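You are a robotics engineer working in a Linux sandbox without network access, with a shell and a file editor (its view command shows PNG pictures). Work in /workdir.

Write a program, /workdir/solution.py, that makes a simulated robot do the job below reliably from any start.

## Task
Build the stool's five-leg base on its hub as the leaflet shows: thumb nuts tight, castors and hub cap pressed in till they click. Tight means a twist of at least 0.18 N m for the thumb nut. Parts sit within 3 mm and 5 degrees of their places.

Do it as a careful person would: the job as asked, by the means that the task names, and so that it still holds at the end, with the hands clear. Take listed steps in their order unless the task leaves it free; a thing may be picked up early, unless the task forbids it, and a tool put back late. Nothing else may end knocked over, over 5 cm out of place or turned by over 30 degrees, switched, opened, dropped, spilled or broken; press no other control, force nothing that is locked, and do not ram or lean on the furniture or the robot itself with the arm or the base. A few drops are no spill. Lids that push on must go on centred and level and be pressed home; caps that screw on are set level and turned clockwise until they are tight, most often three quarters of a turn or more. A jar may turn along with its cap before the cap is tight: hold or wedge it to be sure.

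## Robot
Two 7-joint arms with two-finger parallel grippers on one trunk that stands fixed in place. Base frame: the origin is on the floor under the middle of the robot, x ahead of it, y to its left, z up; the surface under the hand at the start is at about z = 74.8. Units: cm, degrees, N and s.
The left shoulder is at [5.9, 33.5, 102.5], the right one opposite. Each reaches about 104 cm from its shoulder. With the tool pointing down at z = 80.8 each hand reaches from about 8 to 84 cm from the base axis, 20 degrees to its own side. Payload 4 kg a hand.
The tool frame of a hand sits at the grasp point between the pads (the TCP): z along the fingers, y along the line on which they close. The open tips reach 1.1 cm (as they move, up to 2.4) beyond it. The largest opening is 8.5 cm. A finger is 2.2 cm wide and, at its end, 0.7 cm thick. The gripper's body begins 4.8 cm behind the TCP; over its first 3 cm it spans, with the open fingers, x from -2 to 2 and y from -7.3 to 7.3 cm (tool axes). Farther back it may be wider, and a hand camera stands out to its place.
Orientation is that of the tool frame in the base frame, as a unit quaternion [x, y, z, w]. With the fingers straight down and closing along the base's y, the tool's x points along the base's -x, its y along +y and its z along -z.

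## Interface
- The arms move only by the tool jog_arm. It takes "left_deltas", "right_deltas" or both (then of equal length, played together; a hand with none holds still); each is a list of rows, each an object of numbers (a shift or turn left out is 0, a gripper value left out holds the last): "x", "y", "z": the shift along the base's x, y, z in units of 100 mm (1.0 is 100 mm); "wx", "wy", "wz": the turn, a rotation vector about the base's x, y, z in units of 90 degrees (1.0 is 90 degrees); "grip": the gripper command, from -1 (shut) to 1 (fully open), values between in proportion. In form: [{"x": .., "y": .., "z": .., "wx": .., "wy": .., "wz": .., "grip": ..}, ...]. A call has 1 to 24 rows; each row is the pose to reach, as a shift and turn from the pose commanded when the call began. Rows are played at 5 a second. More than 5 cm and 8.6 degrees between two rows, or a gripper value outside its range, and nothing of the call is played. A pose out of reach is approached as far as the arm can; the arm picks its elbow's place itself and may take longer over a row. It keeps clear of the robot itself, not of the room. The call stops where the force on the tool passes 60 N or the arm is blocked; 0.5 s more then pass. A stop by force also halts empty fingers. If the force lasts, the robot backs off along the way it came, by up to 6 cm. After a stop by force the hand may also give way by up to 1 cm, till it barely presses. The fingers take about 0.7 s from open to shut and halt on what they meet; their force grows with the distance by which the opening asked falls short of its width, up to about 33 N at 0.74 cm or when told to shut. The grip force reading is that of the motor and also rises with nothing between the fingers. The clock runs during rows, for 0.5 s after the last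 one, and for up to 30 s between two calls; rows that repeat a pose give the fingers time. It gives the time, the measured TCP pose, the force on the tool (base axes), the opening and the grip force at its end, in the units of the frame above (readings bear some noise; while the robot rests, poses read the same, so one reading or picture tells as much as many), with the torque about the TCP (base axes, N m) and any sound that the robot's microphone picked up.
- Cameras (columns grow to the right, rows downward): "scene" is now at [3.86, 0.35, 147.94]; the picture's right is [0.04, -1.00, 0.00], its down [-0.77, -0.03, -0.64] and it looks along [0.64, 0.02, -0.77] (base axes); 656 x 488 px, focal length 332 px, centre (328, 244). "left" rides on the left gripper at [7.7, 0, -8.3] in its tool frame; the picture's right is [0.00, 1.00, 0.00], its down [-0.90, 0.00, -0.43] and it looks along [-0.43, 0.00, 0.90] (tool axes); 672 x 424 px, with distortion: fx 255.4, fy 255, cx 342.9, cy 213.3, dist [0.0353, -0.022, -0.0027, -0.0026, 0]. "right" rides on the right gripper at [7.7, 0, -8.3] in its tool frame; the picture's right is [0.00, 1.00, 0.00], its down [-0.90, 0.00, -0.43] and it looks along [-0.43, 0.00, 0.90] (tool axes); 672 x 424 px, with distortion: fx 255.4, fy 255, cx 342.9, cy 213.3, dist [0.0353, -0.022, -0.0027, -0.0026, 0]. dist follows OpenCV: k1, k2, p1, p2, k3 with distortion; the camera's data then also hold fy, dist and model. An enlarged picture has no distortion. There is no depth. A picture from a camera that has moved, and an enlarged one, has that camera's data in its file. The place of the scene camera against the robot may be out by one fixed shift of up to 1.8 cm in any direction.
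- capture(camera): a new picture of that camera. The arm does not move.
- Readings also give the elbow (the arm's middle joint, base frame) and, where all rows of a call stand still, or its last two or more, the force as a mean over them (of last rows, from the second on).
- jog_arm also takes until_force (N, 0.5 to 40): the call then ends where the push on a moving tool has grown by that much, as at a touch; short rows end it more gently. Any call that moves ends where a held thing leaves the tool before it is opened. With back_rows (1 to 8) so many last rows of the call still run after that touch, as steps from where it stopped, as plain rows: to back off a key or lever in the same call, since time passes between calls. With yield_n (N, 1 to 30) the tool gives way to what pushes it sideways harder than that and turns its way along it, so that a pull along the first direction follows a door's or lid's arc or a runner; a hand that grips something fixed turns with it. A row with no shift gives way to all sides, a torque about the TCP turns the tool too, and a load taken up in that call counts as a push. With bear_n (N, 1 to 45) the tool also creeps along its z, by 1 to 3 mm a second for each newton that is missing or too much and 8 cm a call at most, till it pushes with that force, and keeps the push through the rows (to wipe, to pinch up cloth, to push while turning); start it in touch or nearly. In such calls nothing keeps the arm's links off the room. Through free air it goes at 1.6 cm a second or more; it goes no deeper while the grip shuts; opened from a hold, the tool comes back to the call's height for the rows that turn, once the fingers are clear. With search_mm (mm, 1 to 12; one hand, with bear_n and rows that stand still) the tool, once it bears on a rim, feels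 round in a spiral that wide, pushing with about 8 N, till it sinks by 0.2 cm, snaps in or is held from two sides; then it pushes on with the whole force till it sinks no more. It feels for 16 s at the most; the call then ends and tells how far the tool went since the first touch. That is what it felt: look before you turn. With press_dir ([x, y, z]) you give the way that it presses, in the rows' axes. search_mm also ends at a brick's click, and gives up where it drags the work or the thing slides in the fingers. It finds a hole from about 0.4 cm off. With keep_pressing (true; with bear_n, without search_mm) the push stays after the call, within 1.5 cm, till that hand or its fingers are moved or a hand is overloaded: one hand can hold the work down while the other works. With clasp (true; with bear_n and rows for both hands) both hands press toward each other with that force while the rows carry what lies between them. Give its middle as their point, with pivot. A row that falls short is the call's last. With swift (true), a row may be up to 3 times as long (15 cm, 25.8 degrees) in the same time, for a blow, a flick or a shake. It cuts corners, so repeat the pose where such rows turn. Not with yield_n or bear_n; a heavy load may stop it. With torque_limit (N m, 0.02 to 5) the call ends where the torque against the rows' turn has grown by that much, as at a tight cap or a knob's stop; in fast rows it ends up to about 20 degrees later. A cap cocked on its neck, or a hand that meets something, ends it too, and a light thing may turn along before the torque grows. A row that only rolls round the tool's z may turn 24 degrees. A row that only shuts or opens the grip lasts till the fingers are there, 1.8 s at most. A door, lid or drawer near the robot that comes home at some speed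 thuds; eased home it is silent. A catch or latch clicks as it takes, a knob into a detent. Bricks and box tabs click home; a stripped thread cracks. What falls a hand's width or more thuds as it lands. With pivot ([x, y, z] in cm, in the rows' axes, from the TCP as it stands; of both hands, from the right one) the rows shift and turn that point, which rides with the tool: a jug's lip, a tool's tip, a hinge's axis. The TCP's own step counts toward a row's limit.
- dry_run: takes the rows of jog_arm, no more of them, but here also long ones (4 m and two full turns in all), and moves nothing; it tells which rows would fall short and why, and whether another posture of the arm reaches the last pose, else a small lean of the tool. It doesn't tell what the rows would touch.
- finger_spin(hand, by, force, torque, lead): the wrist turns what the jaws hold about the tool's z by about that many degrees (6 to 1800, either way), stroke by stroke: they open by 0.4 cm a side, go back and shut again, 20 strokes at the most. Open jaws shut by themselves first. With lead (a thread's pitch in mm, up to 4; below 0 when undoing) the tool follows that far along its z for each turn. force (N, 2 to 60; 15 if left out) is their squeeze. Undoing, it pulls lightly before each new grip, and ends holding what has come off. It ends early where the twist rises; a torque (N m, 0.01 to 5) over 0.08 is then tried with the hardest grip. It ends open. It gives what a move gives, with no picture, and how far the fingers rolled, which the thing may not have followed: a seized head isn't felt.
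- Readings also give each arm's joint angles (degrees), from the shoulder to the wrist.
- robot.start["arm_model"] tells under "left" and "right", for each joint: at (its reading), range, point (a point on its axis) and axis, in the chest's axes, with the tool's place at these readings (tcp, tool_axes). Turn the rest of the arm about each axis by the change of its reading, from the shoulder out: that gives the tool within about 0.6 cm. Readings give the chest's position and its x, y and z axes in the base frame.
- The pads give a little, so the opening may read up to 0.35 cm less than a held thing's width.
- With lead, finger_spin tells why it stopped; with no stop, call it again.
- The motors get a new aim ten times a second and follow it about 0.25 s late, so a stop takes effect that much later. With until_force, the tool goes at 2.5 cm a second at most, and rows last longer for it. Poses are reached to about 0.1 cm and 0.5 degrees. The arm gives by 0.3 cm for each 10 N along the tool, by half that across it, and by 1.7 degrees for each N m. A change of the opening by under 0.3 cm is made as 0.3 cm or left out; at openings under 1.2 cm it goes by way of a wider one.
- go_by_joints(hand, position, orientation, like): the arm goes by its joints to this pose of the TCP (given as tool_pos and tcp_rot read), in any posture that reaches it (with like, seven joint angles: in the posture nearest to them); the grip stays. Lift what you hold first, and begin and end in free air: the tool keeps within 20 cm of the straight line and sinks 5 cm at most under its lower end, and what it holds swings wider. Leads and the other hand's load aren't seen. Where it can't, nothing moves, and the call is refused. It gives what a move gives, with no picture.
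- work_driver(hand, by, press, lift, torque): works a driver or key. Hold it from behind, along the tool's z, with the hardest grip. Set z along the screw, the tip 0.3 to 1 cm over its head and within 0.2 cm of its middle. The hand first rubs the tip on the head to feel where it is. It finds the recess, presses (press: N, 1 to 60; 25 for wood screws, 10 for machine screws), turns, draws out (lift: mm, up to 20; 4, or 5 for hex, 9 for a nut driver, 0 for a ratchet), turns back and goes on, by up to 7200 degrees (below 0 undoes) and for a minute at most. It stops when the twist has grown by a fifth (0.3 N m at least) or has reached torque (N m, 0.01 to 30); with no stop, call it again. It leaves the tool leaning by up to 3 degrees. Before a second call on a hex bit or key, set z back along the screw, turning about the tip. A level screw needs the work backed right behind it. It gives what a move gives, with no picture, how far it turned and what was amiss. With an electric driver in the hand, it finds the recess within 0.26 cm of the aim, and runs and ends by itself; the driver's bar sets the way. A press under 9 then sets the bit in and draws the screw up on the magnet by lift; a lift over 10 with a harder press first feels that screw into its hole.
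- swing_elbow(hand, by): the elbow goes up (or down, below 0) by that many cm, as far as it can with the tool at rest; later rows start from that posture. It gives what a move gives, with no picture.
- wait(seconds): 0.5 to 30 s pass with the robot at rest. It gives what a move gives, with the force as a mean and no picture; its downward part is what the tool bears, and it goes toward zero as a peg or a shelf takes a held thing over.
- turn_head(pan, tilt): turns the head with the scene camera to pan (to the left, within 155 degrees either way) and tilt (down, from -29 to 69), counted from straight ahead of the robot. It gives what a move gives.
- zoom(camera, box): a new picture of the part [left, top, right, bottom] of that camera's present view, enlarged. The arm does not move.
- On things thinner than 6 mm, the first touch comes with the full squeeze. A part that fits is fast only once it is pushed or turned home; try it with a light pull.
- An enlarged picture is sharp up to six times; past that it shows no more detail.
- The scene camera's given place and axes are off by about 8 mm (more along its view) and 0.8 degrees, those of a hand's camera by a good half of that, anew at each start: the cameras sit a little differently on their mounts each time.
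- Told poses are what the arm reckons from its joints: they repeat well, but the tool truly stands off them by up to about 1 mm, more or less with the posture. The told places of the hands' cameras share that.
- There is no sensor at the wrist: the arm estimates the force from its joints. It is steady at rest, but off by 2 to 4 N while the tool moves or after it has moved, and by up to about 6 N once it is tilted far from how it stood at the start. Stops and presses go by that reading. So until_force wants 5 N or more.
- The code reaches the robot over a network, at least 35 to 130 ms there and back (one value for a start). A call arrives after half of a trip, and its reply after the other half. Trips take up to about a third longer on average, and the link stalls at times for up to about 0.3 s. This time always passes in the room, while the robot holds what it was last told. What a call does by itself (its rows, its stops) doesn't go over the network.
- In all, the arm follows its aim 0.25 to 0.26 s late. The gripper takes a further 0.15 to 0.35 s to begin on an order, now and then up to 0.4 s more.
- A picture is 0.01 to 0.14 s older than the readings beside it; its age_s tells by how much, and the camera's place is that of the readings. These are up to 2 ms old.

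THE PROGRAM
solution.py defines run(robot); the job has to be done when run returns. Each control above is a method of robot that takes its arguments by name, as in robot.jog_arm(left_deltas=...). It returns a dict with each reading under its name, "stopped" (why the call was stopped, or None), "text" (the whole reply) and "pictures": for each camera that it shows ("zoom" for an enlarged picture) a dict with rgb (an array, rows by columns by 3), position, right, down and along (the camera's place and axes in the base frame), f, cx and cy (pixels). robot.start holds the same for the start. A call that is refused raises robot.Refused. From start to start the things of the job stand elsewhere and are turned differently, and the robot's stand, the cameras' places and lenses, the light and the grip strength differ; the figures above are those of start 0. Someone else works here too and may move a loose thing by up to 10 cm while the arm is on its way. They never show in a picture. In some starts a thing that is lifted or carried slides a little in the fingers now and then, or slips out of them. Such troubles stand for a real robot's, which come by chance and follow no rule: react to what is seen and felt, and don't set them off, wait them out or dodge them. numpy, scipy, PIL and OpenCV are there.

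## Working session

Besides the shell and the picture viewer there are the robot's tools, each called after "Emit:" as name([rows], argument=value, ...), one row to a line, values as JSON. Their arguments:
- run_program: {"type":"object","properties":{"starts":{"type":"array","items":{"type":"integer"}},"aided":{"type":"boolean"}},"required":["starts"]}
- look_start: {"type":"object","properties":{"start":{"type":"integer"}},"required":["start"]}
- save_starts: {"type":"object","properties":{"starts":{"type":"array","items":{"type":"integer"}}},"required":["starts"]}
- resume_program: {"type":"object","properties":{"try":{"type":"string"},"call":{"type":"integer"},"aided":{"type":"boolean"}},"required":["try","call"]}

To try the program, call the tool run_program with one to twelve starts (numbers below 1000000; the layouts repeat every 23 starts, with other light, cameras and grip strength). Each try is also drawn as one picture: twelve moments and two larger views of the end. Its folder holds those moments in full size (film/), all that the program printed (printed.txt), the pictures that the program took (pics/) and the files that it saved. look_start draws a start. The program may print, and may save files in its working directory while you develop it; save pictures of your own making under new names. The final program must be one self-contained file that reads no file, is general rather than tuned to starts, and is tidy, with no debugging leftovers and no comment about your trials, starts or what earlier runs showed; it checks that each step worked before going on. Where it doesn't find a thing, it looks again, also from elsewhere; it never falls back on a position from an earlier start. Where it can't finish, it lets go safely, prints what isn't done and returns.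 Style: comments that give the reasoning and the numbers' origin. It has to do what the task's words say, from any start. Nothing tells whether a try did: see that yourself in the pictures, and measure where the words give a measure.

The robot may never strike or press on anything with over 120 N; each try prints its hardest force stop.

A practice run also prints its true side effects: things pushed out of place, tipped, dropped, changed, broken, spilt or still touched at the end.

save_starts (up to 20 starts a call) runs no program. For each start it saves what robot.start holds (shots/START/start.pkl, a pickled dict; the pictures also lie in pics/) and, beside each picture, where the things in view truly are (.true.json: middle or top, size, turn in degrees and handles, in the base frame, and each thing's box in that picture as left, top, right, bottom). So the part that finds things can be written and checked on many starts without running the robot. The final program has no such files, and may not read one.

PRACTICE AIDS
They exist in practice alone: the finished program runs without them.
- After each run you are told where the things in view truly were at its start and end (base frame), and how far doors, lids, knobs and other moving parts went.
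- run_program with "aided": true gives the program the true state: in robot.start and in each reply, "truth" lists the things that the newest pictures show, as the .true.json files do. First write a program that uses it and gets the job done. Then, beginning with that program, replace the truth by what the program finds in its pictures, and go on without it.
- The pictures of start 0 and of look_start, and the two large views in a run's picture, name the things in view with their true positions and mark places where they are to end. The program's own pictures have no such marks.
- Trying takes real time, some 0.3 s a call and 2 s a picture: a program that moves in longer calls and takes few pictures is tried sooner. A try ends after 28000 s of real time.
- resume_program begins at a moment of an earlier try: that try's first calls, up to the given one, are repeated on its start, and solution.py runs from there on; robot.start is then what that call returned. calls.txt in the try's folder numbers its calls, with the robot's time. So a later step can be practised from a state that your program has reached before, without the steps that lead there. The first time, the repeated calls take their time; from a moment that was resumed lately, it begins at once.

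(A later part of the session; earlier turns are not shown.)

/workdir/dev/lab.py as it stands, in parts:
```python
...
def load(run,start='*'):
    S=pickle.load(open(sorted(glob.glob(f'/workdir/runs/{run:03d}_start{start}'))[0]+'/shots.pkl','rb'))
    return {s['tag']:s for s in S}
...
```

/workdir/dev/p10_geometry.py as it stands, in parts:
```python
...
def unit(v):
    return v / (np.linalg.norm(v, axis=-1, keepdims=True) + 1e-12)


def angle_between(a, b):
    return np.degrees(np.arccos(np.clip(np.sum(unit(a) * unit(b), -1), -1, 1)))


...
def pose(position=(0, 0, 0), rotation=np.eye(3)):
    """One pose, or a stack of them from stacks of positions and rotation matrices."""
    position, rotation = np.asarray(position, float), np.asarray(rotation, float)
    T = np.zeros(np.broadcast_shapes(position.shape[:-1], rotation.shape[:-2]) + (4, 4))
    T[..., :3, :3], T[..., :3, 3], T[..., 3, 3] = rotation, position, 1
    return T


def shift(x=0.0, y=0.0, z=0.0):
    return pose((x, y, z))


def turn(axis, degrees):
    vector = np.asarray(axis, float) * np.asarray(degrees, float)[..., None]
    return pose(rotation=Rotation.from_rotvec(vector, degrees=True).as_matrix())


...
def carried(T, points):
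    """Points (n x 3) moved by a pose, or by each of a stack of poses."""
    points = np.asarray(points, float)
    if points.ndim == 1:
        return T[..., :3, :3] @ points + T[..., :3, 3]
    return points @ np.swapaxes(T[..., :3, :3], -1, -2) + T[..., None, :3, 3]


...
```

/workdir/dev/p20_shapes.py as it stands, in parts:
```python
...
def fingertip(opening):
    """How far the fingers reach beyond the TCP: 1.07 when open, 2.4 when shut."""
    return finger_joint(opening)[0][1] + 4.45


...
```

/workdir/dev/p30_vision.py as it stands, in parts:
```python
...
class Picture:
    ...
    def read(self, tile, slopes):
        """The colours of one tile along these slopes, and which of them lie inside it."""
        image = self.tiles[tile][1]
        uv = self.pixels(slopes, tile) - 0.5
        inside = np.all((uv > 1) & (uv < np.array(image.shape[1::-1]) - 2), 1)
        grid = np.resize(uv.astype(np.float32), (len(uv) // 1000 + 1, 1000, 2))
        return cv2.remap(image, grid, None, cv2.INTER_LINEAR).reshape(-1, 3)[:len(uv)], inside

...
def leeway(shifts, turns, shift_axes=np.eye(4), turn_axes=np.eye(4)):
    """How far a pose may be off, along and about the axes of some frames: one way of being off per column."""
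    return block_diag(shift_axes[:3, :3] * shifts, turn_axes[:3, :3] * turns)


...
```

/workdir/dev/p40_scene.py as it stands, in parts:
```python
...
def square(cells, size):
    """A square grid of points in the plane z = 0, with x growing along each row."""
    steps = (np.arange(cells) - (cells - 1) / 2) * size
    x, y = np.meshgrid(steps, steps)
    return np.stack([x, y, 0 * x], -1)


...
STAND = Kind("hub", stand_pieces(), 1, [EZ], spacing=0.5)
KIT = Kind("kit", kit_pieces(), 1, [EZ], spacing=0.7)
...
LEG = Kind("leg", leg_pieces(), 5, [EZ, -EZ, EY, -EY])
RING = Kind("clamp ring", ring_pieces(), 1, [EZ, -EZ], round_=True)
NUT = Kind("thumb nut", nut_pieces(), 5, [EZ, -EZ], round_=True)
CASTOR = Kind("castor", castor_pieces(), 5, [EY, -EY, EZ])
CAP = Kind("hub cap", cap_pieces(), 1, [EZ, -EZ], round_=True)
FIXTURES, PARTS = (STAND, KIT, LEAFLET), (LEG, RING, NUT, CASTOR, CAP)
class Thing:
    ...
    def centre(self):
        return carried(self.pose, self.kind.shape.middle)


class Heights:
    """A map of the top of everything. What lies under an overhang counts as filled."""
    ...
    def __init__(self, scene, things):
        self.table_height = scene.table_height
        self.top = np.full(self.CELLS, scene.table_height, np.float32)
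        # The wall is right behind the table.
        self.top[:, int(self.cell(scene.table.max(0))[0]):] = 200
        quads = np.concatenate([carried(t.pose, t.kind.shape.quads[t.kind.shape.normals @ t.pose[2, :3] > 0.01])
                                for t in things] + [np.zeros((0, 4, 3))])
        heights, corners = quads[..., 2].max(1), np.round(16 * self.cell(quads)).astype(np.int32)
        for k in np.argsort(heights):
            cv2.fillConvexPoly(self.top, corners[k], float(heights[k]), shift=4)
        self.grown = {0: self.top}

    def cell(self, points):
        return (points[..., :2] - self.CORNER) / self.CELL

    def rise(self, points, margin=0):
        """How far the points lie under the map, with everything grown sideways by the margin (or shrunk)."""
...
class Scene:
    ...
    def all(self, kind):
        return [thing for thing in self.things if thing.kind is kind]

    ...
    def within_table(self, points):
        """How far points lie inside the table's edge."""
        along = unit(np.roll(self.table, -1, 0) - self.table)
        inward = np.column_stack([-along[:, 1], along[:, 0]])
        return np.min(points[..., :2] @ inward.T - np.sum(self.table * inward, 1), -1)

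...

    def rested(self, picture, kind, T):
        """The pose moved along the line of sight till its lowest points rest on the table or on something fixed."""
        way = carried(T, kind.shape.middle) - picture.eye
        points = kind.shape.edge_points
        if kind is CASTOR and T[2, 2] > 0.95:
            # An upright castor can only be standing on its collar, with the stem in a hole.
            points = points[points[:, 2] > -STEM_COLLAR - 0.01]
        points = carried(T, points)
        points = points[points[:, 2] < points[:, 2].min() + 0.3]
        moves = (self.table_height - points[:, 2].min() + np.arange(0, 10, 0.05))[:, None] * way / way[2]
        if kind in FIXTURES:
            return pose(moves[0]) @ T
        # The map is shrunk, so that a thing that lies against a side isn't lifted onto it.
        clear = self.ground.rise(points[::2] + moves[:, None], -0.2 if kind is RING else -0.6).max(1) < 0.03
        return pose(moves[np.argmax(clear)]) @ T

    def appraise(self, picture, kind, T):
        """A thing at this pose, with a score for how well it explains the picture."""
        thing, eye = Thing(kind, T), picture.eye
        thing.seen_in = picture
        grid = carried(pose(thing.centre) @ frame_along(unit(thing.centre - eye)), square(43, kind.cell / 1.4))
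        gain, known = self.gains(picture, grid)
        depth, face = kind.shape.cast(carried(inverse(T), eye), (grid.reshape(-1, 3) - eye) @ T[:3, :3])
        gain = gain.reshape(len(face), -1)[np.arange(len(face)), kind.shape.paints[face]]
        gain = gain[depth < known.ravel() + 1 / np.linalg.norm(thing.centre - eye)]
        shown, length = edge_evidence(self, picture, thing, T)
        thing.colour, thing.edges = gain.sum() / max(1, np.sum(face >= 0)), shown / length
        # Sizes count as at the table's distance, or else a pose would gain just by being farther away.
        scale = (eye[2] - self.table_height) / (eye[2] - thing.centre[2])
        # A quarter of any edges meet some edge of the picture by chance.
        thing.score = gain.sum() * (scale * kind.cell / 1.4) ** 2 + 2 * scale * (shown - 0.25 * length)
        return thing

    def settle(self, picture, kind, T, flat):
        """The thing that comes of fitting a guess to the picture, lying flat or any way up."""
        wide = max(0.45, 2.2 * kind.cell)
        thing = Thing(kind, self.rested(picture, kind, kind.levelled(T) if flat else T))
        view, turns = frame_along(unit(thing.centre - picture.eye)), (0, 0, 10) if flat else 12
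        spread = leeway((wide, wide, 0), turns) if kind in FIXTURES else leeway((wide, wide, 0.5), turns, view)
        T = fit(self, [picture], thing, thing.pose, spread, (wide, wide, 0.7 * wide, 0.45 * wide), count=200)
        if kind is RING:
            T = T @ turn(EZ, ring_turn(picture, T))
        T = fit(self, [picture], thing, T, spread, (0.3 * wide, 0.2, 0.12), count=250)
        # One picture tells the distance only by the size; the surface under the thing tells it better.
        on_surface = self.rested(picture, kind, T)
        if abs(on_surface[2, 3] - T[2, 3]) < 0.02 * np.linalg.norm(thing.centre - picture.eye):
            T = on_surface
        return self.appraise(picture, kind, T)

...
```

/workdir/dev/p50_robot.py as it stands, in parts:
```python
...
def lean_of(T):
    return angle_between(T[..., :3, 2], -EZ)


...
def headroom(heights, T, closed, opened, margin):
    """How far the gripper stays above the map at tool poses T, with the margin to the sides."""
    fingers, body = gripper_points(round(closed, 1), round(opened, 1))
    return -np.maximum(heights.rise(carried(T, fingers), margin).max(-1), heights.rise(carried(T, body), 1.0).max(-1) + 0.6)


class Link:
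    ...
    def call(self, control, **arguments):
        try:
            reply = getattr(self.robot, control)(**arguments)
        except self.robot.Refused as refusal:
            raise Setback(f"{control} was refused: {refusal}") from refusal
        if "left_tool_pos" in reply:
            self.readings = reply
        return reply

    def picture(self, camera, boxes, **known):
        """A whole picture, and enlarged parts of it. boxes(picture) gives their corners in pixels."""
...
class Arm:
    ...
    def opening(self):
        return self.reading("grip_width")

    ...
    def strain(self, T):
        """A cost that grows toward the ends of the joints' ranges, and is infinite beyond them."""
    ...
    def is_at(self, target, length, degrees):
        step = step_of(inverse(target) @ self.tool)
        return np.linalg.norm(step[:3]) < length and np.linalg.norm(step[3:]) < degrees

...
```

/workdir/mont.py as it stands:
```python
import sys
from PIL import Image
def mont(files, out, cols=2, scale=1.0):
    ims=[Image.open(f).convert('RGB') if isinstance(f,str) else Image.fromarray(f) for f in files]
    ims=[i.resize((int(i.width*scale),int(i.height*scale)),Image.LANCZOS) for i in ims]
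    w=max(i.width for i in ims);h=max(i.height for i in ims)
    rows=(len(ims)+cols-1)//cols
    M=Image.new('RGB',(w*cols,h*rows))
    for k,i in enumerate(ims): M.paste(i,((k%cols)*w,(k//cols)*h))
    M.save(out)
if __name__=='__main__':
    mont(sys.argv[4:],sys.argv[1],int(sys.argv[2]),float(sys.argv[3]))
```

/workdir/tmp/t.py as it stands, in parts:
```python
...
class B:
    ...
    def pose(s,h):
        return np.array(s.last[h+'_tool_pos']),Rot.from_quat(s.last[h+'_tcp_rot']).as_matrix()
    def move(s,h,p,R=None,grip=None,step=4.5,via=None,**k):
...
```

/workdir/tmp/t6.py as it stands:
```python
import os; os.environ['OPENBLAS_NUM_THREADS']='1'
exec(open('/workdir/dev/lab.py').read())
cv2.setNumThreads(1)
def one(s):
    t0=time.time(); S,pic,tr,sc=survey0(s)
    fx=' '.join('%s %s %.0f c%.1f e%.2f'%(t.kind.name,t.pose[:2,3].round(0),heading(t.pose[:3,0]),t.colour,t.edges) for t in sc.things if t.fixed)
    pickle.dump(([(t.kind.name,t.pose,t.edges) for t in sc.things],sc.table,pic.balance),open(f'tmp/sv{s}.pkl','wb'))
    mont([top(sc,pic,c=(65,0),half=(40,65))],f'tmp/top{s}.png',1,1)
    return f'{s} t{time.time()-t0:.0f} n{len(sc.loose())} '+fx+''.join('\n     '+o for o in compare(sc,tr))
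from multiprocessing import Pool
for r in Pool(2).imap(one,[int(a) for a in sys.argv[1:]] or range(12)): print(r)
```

```bash
cd /workdir; python - <<'E'
p='dev/p40_scene.py'; s=open(p).read()
a=s.index('    def rested(self'); b=s.index('    def appraise(self')
s=s[:a]+'''    def rested(self, picture, kind, T, shrink=0.6):
        """The pose moved along the line of sight till its lowest points rest on the table or on something fixed."""
        way = carried(T, kind.shape.middle) - picture.eye
        points = carried(T, kind.shape.edge_points)
        points = points[points[:, 2] < points[:, 2].min() + 0.3]
        moves = (self.table_height - points[:, 2].min() + np.arange(0, 10, 0.05))[:, None] * way / way[2]
        if kind in FIXTURES:
            return pose(moves[0]) @ T
        # The map is shrunk, so that a thing that lies against a side isn't lifted onto it.
        clear = self.ground.rise(points[::2] + moves[:, None], -min(shrink, 0.2) if kind is RING else -shrink).max(1) < 0.03
        return pose(moves[np.argmax(clear)]) @ T

'''+s[b:]
s=s.replace('''leeway((wide, wide, 0.5), turns, view)''','''leeway((wide, wide, 0.7), turns, view)''')
s=s.replace('''        on_surface = self.rested(picture, kind, T)
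''','''        on_surface = min((self.rested(picture, kind, T, shrink) for shrink in (0.6, 0)), key=lambda R: abs(R[2, 3] - T[2, 3]))
''')
s=s.replace('''        self.grown = {0: self.top}
''','''        for kit in (thing for thing in things if thing.kind is KIT):
            for hole in (kit.pose @ RAIL_HOLES)[:, :3, 3]:
                cv2.circle(self.top, np.round(self.cell(hole)).astype(int).tolist(), 3, hole[2] - STEM_LENGTH, -1)
        self.grown = {0: self.top}
''')
open(p,'w').write(s)
E
cat > dev/p60_planner.py <<'E'


# ----------------------------------------------------------------------------------------------
# Planning: which part to take, with which hand and grip, and where to put it
# ----------------------------------------------------------------------------------------------

Grips = collections.namedtuple("Grips", "holds picks widths costs")
Spot = collections.namedtuple("Spot", "pose base")  # base: the fixed thing that takes the part there, or None
Move = collections.namedtuple("Move", "cost thing arm hold pick width spare spot")

ALL_ROUND = np.arange(0.0, 360, 15)


def grips(centre, closing, approach, width, bites, pitches=(0,), cost=0.0, askew=0):
    """Grips that close along one line through a part: the tool's pose in the part's frame, when it holds and when it picks.

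    A bite is how far the fingertips reach past that line; the first is the best. The tool is pitched about
    the line. Askew, it is also rolled when it picks, and the closing pads turn the part square.
    """
    frame = pose(centre, np.column_stack([np.cross(closing, approach), closing, approach]))
    for (rank, bite), pitch, flip in itertools.product(enumerate(bites), pitches, (0, 180)):
        at, back = frame @ turn(EY, pitch), shift(z=bite - fingertip(width)) @ turn(EZ, flip)
        yield at @ back, at @ turn(EX, askew) @ back, width, cost + 0.4 * rank


def leg_grips():
    for x, cost in ((4.5, 0.0), (6.3, 0.15), (8.2, 0.4), (3.2, 0.5), (10.0, 0.8)):
        width = 3.2 - 0.09 * max(0, x - 2.7)
        yield from grips((x, 0, 1.2), EY, -EZ, width, (0.7, 0.35, 0), (0, 15, -15, 30, -30, 45, -45), cost)
        # These are for legs that lie almost out of reach, on their backs or on their sides.
        for askew in (12, -12, 22, -22):
            yield from grips((x, 0, 1.2), EY, -EZ, width, (0.1, -0.3), (0, 15, -15, 30, -30), cost + 2 + abs(askew) / 12, askew)
        yield from grips((x, 0, 1.2), EY, EZ, width, (0, 0.6), (0, 20, -20), cost)
        for side in (EY, -EY):
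            yield from grips((x, 0, 1.2), EZ, side, LEG_HEIGHT, (-0.2, 0.6), (0, 20, -20), cost)


def ring_grips():
    """By the outside of the collar, with the fingertips just over the plate."""
    for closing in turn(EZ, np.arange(0.0, 180, 12))[:, :3, 0]:
        yield from grips((0, 0, 0.8), closing, -EZ, 5.72, (0.33,))
        yield from grips((0, 0, 0.8), closing, -EZ, 5.72, (0.15,), (10, -10), 1.5)


def nut_grips():
    """By the knob. The fingertips have to stay over the hub's tube when the nut is home."""
    for closing in turn(EZ, ALL_ROUND[:12])[:, :3, 0]:
        yield from grips((0, 0, 1.85), closing, -EZ, 2.6, (0.53, 0.25), ALL_ROUND)


def castor_grips():
    # Across the wheels' faces: the grip for pressing it in.
    yield from grips((-0.3, 0, 0), EY, -EZ, 4.4, (1.2, 0.6), ALL_ROUND)
    # From the neck to the end of the hood: pitched by 45 degrees, this stands a lying castor up.
    yield from grips((-0.12, 0, -0.45), EX, -EZ, 4.8, (1.3, 0.7), ALL_ROUND, 0.2)
    # From the hood to the tread, to get a lying castor out of a tight place. Near the stem only the upper wheel will do.
    for side in (EY, -EY):
        for angle, bites in ((30, (-0.9,)), (60, (-0.9,)), (90, (-0.9,)), (120, (0.3, -0.6)), (150, (0.3, -0.6))):
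            closing = turn(EY, -angle)[:3, 0]
            pitches = (0,) if angle < 90 else (0, 15, -15, 30, -30)
            yield from grips(0.15 * closing, closing, side, 4.3, bites, pitches, 1.0 if angle > 90 else 1.6)


def cap_grips():
    for closing in turn(EZ, ALL_ROUND[:12])[:, :3, 0]:
        yield from grips((0, 0, 1.3), closing, -EZ, 4.7, (0.3, 0, -0.3), ALL_ROUND)


GRIPS = {kind: Grips(*map(np.array, zip(*family())))
         for kind, family in ((LEG, leg_grips), (RING, ring_grips), (NUT, nut_grips), (CASTOR, castor_grips), (CAP, cap_grips))}
# How much wider than the part the fingers open, their margin to the sides, and the cost of having no more room.
FITS = ((2.0, 0.6, 0.0), (1.3, 0.4, 0.7), (0.8, 0.2, 1.8), (0.6, 0, 4.0))
LETTING_GO = 0.9  # the fingers open by this much to let go
STEEPEST = 58  # beyond this lean the gripper's body comes too near the table


def spun(kind, spots):
    """The spots with every turn about the part's axis that makes no difference to it."""
    turns = FIFTHS if kind is RING else turn(EZ, np.arange(0.0, 360, 30)) if kind.round else [np.eye(4)]
    return [Spot(spot.pose @ T, spot.base) for spot in spots for T in turns]


def is_seat(spot):
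    return spot.base is not None and spot.base.kind is not KIT


def distance_to_segments(points, starts, ends):
    points, starts, spans = points[..., None, :2], starts[:, :2], (ends - starts)[:, :2]
    share = np.clip(np.sum((points - starts) * spans, -1) / np.sum(spans * spans, -1), 0, 1)
    return np.linalg.norm(points - starts - share[..., None] * spans, axis=-1).min(-1)


class Planner:
    def __init__(self, scene, arms):
        self.scene, self.arms = scene, arms
        self.shunned = []  # tool poses at which something has failed

    def heights(self, *without):
        return Heights(self.scene, [thing for thing in self.scene.things if thing not in without])

    def seats(self, kind):
        """The places for this kind of part in the finished base that are still empty."""
        stand = self.scene.all(STAND)[0]
        studs = stand.pose @ FIFTHS @ shift(STUD_CIRCLE)
        if kind is CASTOR:
            # The leaflet shows the wheels trailing outward. Before the legs are in, their seats stand for them.
            legs = [leg for leg in self.scene.all(LEG) if leg.fixed]
            legs = legs if len(legs) == LEG.count else [Thing(LEG, T) for T in studs]
            spots = [Spot(leg.pose @ shift(LEG_LENGTH + STEM_OFFSET, 0, LEG_HEIGHT + STEM_COLLAR), leg) for leg in legs]
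        else:
            poses = {LEG: studs, RING: [stand.pose @ shift(z=LEG_HEIGHT)], NUT: studs @ shift(z=LEG_HEIGHT + RING_PLATE),
                     CAP: [stand.pose @ shift(z=TUBE_TOP - CAP_PLUG)]}[kind]
            spots = [Spot(T, stand) for T in poses]
        seated = [thing.pose[:3, 3] for thing in self.scene.all(kind) if thing.fixed]
        return [spot for spot in spots if all(np.linalg.norm(at - spot.pose[:3, 3]) > 2.5 for at in seated)]

    def holes(self):
        """The poses of a castor that stands in the kit's rail."""
        return [Spot(kit.pose @ hole @ turn(EZ, yaw) @ shift(STEM_OFFSET, 0, STEM_COLLAR), kit)
                for kit in self.scene.all(KIT) for hole in RAIL_HOLES for yaw in ALL_ROUND]

    def hole_of(self, thing):
        """The spot in the rail that a thing stands in, or None."""
        for kit in self.scene.all(KIT) if thing.kind is CASTOR else []:
            collar = carried(thing.pose, (-STEM_OFFSET, 0, -STEM_COLLAR))
            if thing.pose[2, 2] > 0.95 and np.linalg.norm((kit.pose @ RAIL_HOLES)[:, :3, 3] - collar, axis=1).min() < 1:
                return Spot(thing.pose, kit)
        return None

    def in_the_way(self, points):
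        """Whether points lie where the legs, or castors in the rail, would leave no room for the fingers."""
        stand = self.scene.all(STAND)[0].pose
        tips = carried(stand @ FIFTHS, (STUD_CIRCLE + LEG_LENGTH, 0, 0))
        near = distance_to_segments(points, np.tile(stand[:3, 3], (5, 1)), tips) < 7
        for kit in self.scene.all(KIT):
            holes = (kit.pose @ RAIL_HOLES)[:, :3, 3]
            near = near | (distance_to_segments(points, holes[:1], holes[-1:]) < 6)
        return near

    def clearings(self, thing, heights):
        """Some level, free places for a thing, spread out, and those nearest to the hub first."""
        radius = thing.kind.shape.radius
        points = square(56, 2.5).reshape(-1, 3) + (60, 0, 0)
        points = points[(self.scene.within_table(points) > radius + 4) & ~self.in_the_way(points)]
        flat, room = round(radius, 1), round(radius + 2.5, 1)
        points[:, 2] = heights.rise(points, flat)
        # The kit's pins are low enough for the fingers to stay over them.
        points = points[(heights.rise(points, -flat) > -0.05) & (heights.rise(points, room) < 0.9) & (points[:, 2] < heights.table_height + 1)]
        hub = self.scene.all(STAND)[0].pose[:3, 3]
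        chosen = []
        for point in sorted(points, key=lambda p: np.linalg.norm(p - hub) + 0.5 * np.linalg.norm(p - thing.centre)):
            if all(np.linalg.norm(point - other) > 7 for other in chosen):
                chosen.append(point)
        return chosen[:16]

    def lying(self, kind, attitudes, places):
        """Spots for a kind of part to lie in these attitudes, turned any way, at these places."""
        spots = []
        for attitude in attitudes:
            middle, low = carried(attitude, kind.shape.middle), carried(attitude, kind.shape.corners)[:, 2].min()
            base = turn(EZ, np.arange(0.0, 360, 30)) @ shift(-middle[0], -middle[1], -low) @ attitude
            spots += [Spot(T, None) for place in places for T in pose(place) @ base]
        return spots

    def effort(self, arm, T):
        """The cost of working at tool poses T, with the hand also backing off along its fingers, and rising."""
        cost = np.where(lean_of(T) < STEEPEST, (lean_of(T) / 40) ** 2, np.inf)
        for poses, weight in ((T, 1.0), (T @ shift(z=-HOVER), 0.3), (shift(z=6) @ T, 0.3)):
            open_ = np.isfinite(cost)
            cost[open_] += weight * arm.strain(poses[open_])
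        for owner, failed in self.shunned:
            near = (np.linalg.norm(T[..., :3, 3] - failed[:3, 3], axis=-1) < 3) & (np.sum(T[..., :3, :3] * failed[:3, :3], (-1, -2)) > 2.9)
            cost += 4 * near * (owner is arm)
        return cost

    def picks(self, arm, kind, T, heights):
        """The numbers of the grips by which an arm can take a part at T, their costs, and the fingers' spare opening."""
        family = GRIPS[kind]
        at = T @ family.picks
        # A camera that hangs low sees the part from the side, which tells its place badly.
        cost = family.costs + self.effort(arm, at) + 0.8 * np.maximum(0, -at[:, 2, 0])
        spare = np.zeros(len(cost))
        for width in np.unique(family.widths):
            left = np.flatnonzero(np.isfinite(cost) & (family.widths == width))
            for extra, margin, price in FITS:
                if len(left):
                    poses = np.stack([at[left], at[left] @ shift(z=-HOVER / 2), at[left] @ shift(z=-HOVER)])
                    clear = headroom(heights, poses, width, width + extra, margin).min(0) > 0.12
                    cost[left[clear]] += price
                    spare[left[clear]] = extra
                    left = left[~clear]
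        index = np.flatnonzero(spare)
        return index, cost[index], spare[index]

    def deliveries(self, arm, kind, index, spots):
        """The cost of setting a part down, for each of these grips and each spot."""
        poses = np.array([spot.pose for spot in spots]) @ GRIPS[kind].holds[index, None]
        lean = lean_of(poses)
        cost = self.effort(arm, poses)
        if is_seat(spots[0]):
            # A nut is turned about the tool's axis, and a push fit wants a straight push.
            cost[lean > {NUT: 1, CAP: 1, CASTOR: 32}.get(kind, STEEPEST)] = np.inf
            cost += lean / 30
            if kind is CASTOR:
                cost[GRIPS[kind].widths[index] != 4.4] = np.inf
        return cost

    def moves(self, thing, spots, heights):
        """The ways to take a thing to one of the spots in one go, the cheapest first."""
        kind, family = thing.kind, GRIPS[thing.kind]
        # A part may touch what is fixed at its spot, but nothing loose.
        loose = Heights(self.scene, [other for other in self.scene.loose() if other is not thing and heights.shows(other)])
        body = kind.shape.edge_points[::4]
        spots = [spot for spot in spots if spot.base is None or loose.rise(carried(spot.pose, body), 0.4).max() < 0]
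        if not spots:
            return
        covered = loose.rise(carried(thing.pose, body), -0.2).max() > 0.5
        distance = np.linalg.norm(np.array([spot.pose[:3, 3] for spot in spots]) - thing.centre, axis=1)
        options = []
        for arm in self.arms:
            index, cost, spare = self.picks(arm, kind, thing.pose, heights)
            cost += 3 * covered + 0.8 * arm.is_at(arm.parking, 1, 5)
            # Keep to a plan that the hand is already poised for.
            cost -= 1.5 * np.array([is_poised(arm, T) for T in thing.pose @ family.picks[index]], float)
            total = cost[:, None] + self.deliveries(arm, kind, index, spots) + 0.01 * distance
            options += [(total[g, s], arm, index[g], spare[g], s) for g, s in np.argwhere(np.isfinite(total))]
        for cost, arm, g, spare, s in sorted(options, key=lambda option: option[0])[:3000]:
            if room_to_let_go(heights, spots[s].pose @ family.holds[g], family.widths[g]):
                yield Move(cost, thing, arm, family.holds[g], thing.pose @ family.picks[g], family.widths[g], spare, spots[s])

    def cheapest(self, things, spots):
        return min(filter(None, (next(self.moves(thing, spots, self.heights(thing)), None) for thing in things)),
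                   key=lambda move: move.cost, default=None)

    def onward(self, kind, T, spots, heights):
        """What it would cost to take a part from T on to one of the spots."""
        costs = [np.inf]
        for arm in self.arms:
            index, cost, _ = self.picks(arm, kind, T, heights)
            if len(index):
                costs.append(np.min(cost[:, None] + self.deliveries(arm, kind, index, spots)))
        return min(costs)

    def by_way_of(self, thing, stops, spots, heights):
        """The move to one of the stops that is best when the move on to one of the spots is counted too."""
        best, tried = None, set()
        for move in self.moves(thing, stops, heights):
            if len(tried) >= (25 if best else 120) or (best and move.cost > best.cost):
                break
            if id(move.spot) not in tried:
                tried.add(id(move.spot))
                cost = move.cost + self.onward(thing.kind, move.spot.pose, spots, heights)
                if cost < (best.cost if best else np.inf):
                    best = move._replace(cost=cost)
        return best

    def aside(self, thing):
        """A move to a free place from which the thing can go on toward its seat, or at least is nearer to upright."""
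        kind, heights = thing.kind, self.heights(thing)
        places = self.clearings(thing, heights)
        onward = self.holes() if kind is CASTOR else spun(kind, self.seats(kind))
        attitudes = [turn(EX, 90), turn(EX, -90)] if kind is CASTOR else [np.eye(4)]
        move = onward and self.by_way_of(thing, self.lying(kind, attitudes, places), onward, heights)
        if move:
            return move
        # Let go of it tipped as far toward upright as the arm can manage, and it falls on that way.
        attitude, tilt = pose(rotation=thing.pose[:3, :3]), angle_between(thing.pose[:3, 2], EZ)
        axes = [unit(np.cross(attitude[:3, 2], EZ))] if tilt < 150 else (attitude @ turn(EZ, np.arange(0.0, 360, 45)))[:, :3, 0]
        for by in (angle for angle in (105, 90, 75, 60, 45) if angle < tilt):
            move = next(self.moves(thing, self.lying(kind, turn(axes, np.full(len(axes), by)) @ attitude, places[:4]), heights), None)
            if move:
                return move._replace(cost=move.cost + 5)
        return None

    def stow(self, thing):
        """A move that takes a castor to the rail, or else any thing aside."""
        seats = self.seats(CASTOR)
        move = thing.kind is CASTOR and self.by_way_of(thing, self.holes(), seats, self.heights(thing))
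        if move:
            return move
        move = self.aside(thing)
        return move and move._replace(cost=move.cost + 3 * (thing.kind is CASTOR))

    def unblock(self, things, spots):
        """A move that takes away a loose thing which keeps one of the things from being taken, or from its spot."""
        for thing in things:
            places = np.array([thing.centre] + [spot.pose[:3, 3] for spot in spots])
            distance = {other: np.linalg.norm(places - other.centre, axis=1).min() for other in self.scene.loose() if other is not thing}
            for other in sorted(distance, key=distance.get)[:3]:
                heights = self.heights(thing, other)
                if distance[other] < 15 and (next(self.moves(thing, spots, heights), None) or self.frees(thing, other)):
                    move = self.stow(other)
                    if move:
                        return move
        return None

    def frees(self, thing, other):
        """Whether there are more ways to take a thing once the other is gone."""
        counts = [sum(len(self.picks(arm, thing.kind, thing.pose, heights)[0]) for arm in self.arms)
                  for heights in (self.heights(thing), self.heights(thing, other))]
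        return counts[1] > 2 * counts[0]

    def cheapest_stowing(self, things):
        return min(filter(None, map(self.stow, things)), key=lambda move: move.cost, default=None)

    def next_move(self, kind):
        """The next move toward seating one more part of this kind, or None if there is none."""
        others = [thing for thing in self.scene.loose() if thing.kind is not kind and not self.hole_of(thing)]
        # Things are cleared away while the legs don't yet hem them in; the small ones first, before the rail fills.
        small = [thing for thing in others if thing.kind in (NUT, CAP) and self.in_the_way(thing.centre)]
        castors = [thing for thing in others if thing.kind is CASTOR and (kind is LEG or self.in_the_way(thing.centre))]
        things, spots = self.scene.loose(kind), spun(kind, self.seats(kind))
        return (self.cheapest_stowing(small) or self.cheapest_stowing(castors) or self.cheapest(things, spots)
                or self.cheapest_stowing(things) or self.unblock(things, spots))


def is_poised(arm, pick):
    """Whether the hand hovers before this pose, near enough to go straight to it."""
    return arm.is_at(pick @ shift(z=-HOVER), 2.5, 18)


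def room_to_let_go(heights, T, width):
    poses = np.stack([T, T @ shift(z=-HOVER / 2), T @ shift(z=-HOVER)])
    return headroom(heights, poses, width, width + LETTING_GO, 0.2).min() > 0
E
python - <<'E'
p='/workdir/dev/p40_scene.py'; s=open(p).read()
s=s.replace("        self.table_height = scene.table_height\n        self.top","        self.things, self.table_height = things, scene.table_height\n        self.top")
open(p,'w').write(s)
p='/workdir/dev/p60_planner.py'; s=open(p).read()
s=s.replace("[other for other in self.scene.loose() if other is not thing and heights.shows(other)]","[other for other in heights.things if not other.fixed]")
open(p,'w').write(s)
E
python tmp/t6.py
cat > tmp/t9.py <<'E'
# play the planner through on surveyed layouts
import os; os.environ['OPENBLAS_NUM_THREADS']='1'
exec(open('/workdir/dev/lab.py').read())
cv2.setNumThreads(1)
KN={k.name:k for k in FIXTURES+PARTS}
class L: readings={}
def put(arm,T):
    L.readings[arm.name+'_tool_pos']=T[:3,3].tolist(); L.readings[arm.name+'_tcp_rot']=Rotation.from_matrix(T[:3,:3]).as_quat()
def one(s):
    things,table,bal=pickle.load(open(f'tmp/sv{s}.pkl','rb'))
    sc=Scene(); sc.table=table; sc.things=[Thing(KN[n],T) for n,T,e in things]
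    arms=[Arm(L,'left'),Arm(L,'right')]
    for a in arms: put(a,a.parking)
    P=Planner(sc,arms); out=[]; T0=time.time()
    for i in range(50):
        kind=next((k for k in PARTS if P.seats(k)),None)
        if kind is None: break
        t0=time.time(); m=P.next_move(kind)
        if m is None: out.append('STUCK '+kind.name+str([t.centre.round() for t in sc.loose(kind)])); break
        G=m.spot.pose@m.hold
        out.append('%-9s %s %s->%s %s c%.1f sp%.1f w%.1f lean %.0f/%.0f t%.1f'%(m.thing.kind.name,m.arm.name[0],m.thing.centre[:2].round(),m.spot.pose[:2,3].round(),m.spot.base.kind.name if m.spot.base else '-',m.cost,m.spare,m.width,lean_of(m.pick),lean_of(G),time.time()-t0))
        m.thing.pose=m.spot.pose; m.thing.fixed=is_seat(m.spot)
        for a in arms: put(a,a.parking)
        put(m.arm,G@shift(z=-8))
    return s,out,time.time()-T0
from multiprocessing import Pool
for s,out,t in Pool(2).imap(one,[int(a) for a in sys.argv[2:]] or range(12)):
    print(s,len(out),'moves %.0fs'%t)
    for o in out:
        if sys.argv[1]=='v' or 'STUCK' in o or float(o.split(' c')[-1].split()[0])>float(sys.argv[1]): print('   ',o)
E
python tmp/t9.py v 1
```

```text
0 t10 n17 hub [51.  4.] 0 c2.8 e0.51 kit [ 52. -21.] 0 c2.3 e0.62 leaflet [78.  4.] 0 c0.7 e0.50
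1 t10 n17 kit [ 53. -31.] 0 c2.4 e0.45 hub [52. -5.] 1 c2.5 e0.30 leaflet [80. -7.] 0 c0.8 e0.51
     clamp ring@[44.9, -43.4, 76.2] d[-0.6  0.7  0.9] tilt 7/7 dy 0 c2.6 e0.60
2 t9 n17 kit [ 48. -26.] -0 c2.4 e0.56 hub [46. -1.] 0 c2.7 e0.43 leaflet [72. -5.] -1 c0.9 e0.51
3 t8 n17 kit [ 53. -20.] -1 c2.5 e0.57 hub [52.  5.] -2 c2.6 e0.35 leaflet [80.  4.] -1 c0.8 e0.59
     thumb nut@[69.2, -30.2, 76.0] d[ 0.8 -0.3 -0.8] tilt 0/0 dy 0 c3.0 e0.89
     thumb nut@[68.4, -39.5, 76.0] d[ 0.7 -0.5 -0.8] tilt 0/0 dy 0 c2.9 e0.92
4 t10 n17 hub [56. 10.] -1 c2.8 e0.47 kit [ 57. -14.] -1 c2.3 e0.72 leaflet [82. 13.] -1 c0.9 e0.62
5 t9 n17 kit [ 64. -27.] -0 c2.4 e0.55 hub [62. -2.] 0 c2.7 e0.57 leaflet [89. -5.] 2 c0.7 e0.85
6 t9 n17 kit [ 47. -25.] 0 c2.4 e0.68 hub [46. -1.] -0 c2.8 e0.60 leaflet [73.  1.] 2 c0.9 e0.93
7 t9 n17 kit [62. -9.] -0 c2.3 e0.71 hub [61. 15.] 0 c2.7 e0.49 leaflet [84. 25.] -5 c0.9 e0.72
8 t9 n17 kit [ 52. -25.] 1 c2.3 e0.54 hub [50.  1.] 3 c2.7 e0.37 leaflet [78.  2.] 2 c0.8 e0.55
9 t11 n17 kit [ 55. -25.] 1 c2.2 e0.41 hub [54. -1.] -1 c2.6 e0.34 leaflet [80. -2.] 0 c0.8 e0.50
     leg@[74.4, 29.2, 75.2] d[-0.7 -0.6  0.6] tilt 7/0 dy -3 c2.1 e0.67
10 t10 n17 kit [ 62. -26.] -1 c2.2 e0.59 hub [61. -1.] -1 c2.6 e0.30 leaflet [81.  9.] 0 c1.1 e0.49
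11 t10 n17 kit [ 64. -27.] -0 c2.3 e0.64 hub [62. -2.] -0 c2.6 e0.56 leaflet [89. -7.] -3 c0.8 e0.72
1 50 moves 45s
    hub cap   r [ 62. -24.]->[ 66. -24.] - c0.8 sp2.0 w4.7 lean 0/0 t2.7
    thumb nut r [ 40. -27.]->[ 39. -24.] - c0.1 sp2.0 w2.6 lean 0/0 t1.0
    castor    r [62. -9.]->[ 78. -43.] - c7.4 sp2.0 w4.3 lean 15/15 t3.2
    castor    r [ 79. -44.]->[ 70. -30.] kit c2.9 sp2.0 w4.8 lean 45/45 t2.6
    castor    l [58.  3.]->[58. 33.] - c7.9 sp2.0 w4.3 lean 0/0 t2.7
    castor    r [59. 34.]->[ 59. -30.] kit c4.2 sp2.0 w4.8 lean 45/45 t1.8
    castor    r [73. -7.]->[39. 40.] - c8.1 sp2.0 w4.8 lean 27/30 t1.9
    castor    l [39. 39.]->[ 46. -29.] kit c4.8 sp2.0 w4.8 lean 45/45 t1.5
    castor    l [43. -3.]->[58. 33.] - c7.6 sp2.0 w4.3 lean 0/0 t1.5
    castor    r [59. 34.]->[ 37. -31.] kit c4.2 sp2.0 w4.8 lean 45/45 t0.8
    castor    r [ 48. -15.]->[ 41. -58.] - c8.4 sp2.0 w4.3 lean 0/0 t0.6
    castor    r [ 41. -56.]->[ 41. -58.] - c6.5 sp2.0 w4.3 lean 0/0 t0.7
    castor    r [ 41. -56.]->[ 41. -58.] - c6.5 sp2.0 w4.3 lean 0/0 t0.6
    castor    r [ 41. -56.]->[ 41. -58.] - c6.5 sp2.0 w4.3 lean 0/0 t0.6
    castor    r [ 41. -56.]->[ 41. -58.] - c6.5 sp2.0 w4.3 lean 0/0 t0.6
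    castor    r [ 41. -56.]->[ 41. -58.] - c6.5 sp2.0 w4.3 lean 0/0 t0.7
    castor    r [ 41. -56.]->[ 41. -58.] - c6.5 sp2.0 w4.3 lean 0/0 t0.7
    castor    r [ 41. -56.]->[ 41. -58.] - c6.5 sp2.0 w4.3 lean 0/0 t0.7
    castor    r [ 41. -56.]->[ 41. -58.] - c6.5 sp2.0 w4.3 lean 0/0 t0.7
    castor    r [ 41. -56.]->[ 41. -58.] - c6.5 sp2.0 w4.3 lean 0/0 t0.6
    castor    r [ 41. -56.]->[ 41. -58.] - c6.5 sp2.0 w4.3 lean 0/0 t0.6
    castor    r [ 41. -56.]->[ 41. -58.] - c6.5 sp2.0 w4.3 lean 0/0 t0.7
    castor    r [ 41. -56.]->[ 41. -58.] - c6.5 sp2.0 w4.3 lean 0/0 t0.7
    castor    r [ 41. -56.]->[ 41. -58.] - c6.5 sp2.0 w4.3 lean 0/0 t0.7
    castor    r [ 41. -56.]->[ 41. -58.] - c6.5 sp2.0 w4.3 lean 0/0 t0.7
    castor    r [ 41. -56.]->[ 41. -58.] - c6.5 sp2.0 w4.3 lean 0/0 t0.7
    castor    r [ 41. -56.]->[ 41. -58.] - c6.5 sp2.0 w4.3 lean 0/0 t0.6
    castor    r [ 41. -56.]->[ 41. -58.] - c6.5 sp2.0 w4.3 lean 0/0 t0.6
    castor    r [ 41. -56.]->[ 41. -58.] - c6.5 sp2.0 w4.3 lean 0/0 t0.6
    castor    r [ 41. -56.]->[ 41. -58.] - c6.5 sp2.0 w4.3 lean 0/0 t0.7
    castor    r [ 41. -56.]->[ 41. -58.] - c6.5 sp2.0 w4.3 lean 0/0 t0.6
    castor    r [ 41. -56.]->[ 41. -58.] - c6.5 sp2.0 w4.3 lean 0/0 t0.6
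    castor    r [ 41. -56.]->[ 41. -58.] - c6.5 sp2.0 w4.3 lean 0/0 t0.6
    castor    r [ 41. -56.]->[ 41. -58.] - c6.5 sp2.0 w4.3 lean 0/0 t0.6
    castor    r [ 41. -56.]->[ 41. -58.] - c6.5 sp2.0 w4.3 lean 0/0 t0.6
    castor    r [ 41. -56.]->[ 41. -58.] - c6.5 sp2.0 w4.3 lean 0/0 t0.6
    castor    r [ 41. -56.]->[ 41. -58.] - c6.5 sp2.0 w4.3 lean 0/0 t0.6
    castor    r [ 41. -56.]->[ 41. -58.] - c6.5 sp2.0 w4.3 lean 0/0 t0.6
    castor    r [ 41. -56.]->[ 41. -58.] - c6.5 sp2.0 w4.3 lean 0/0 t0.6
    castor    r [ 41. -56.]->[ 41. -58.] - c6.5 sp2.0 w4.3 lean 0/0 t0.6
    castor    r [ 41. -56.]->[ 41. -58.] - c6.5 sp2.0 w4.3 lean 0/0 t0.6
    castor    r [ 41. -56.]->[ 41. -58.] - c6.5 sp2.0 w4.3 lean 0/0 t0.6
    castor    r [ 41. -56.]->[ 41. -58.] - c6.5 sp2.0 w4.3 lean 0/0 t0.6
    castor    r [ 41. -56.]->[ 41. -58.] - c6.5 sp2.0 w4.3 lean 0/0 t0.6
    castor    r [ 41. -56.]->[ 41. -58.] - c6.5 sp2.0 w4.3 lean 0/0 t0.6
    castor    r [ 41. -56.]->[ 41. -58.] - c6.5 sp2.0 w4.3 lean 0/0 t0.7
    castor    r [ 41. -56.]->[ 41. -58.] - c6.5 sp2.0 w4.3 lean 0/0 t0.7
    castor    r [ 41. -56.]->[ 41. -58.] - c6.5 sp2.0 w4.3 lean 0/0 t0.6
    castor    r [ 41. -56.]->[ 41. -58.] - c6.5 sp2.0 w4.3 lean 0/0 t0.6
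    castor    r [ 41. -56.]->[ 41. -58.] - c6.5 sp2.0 w4.3 lean 0/0 t0.6
```

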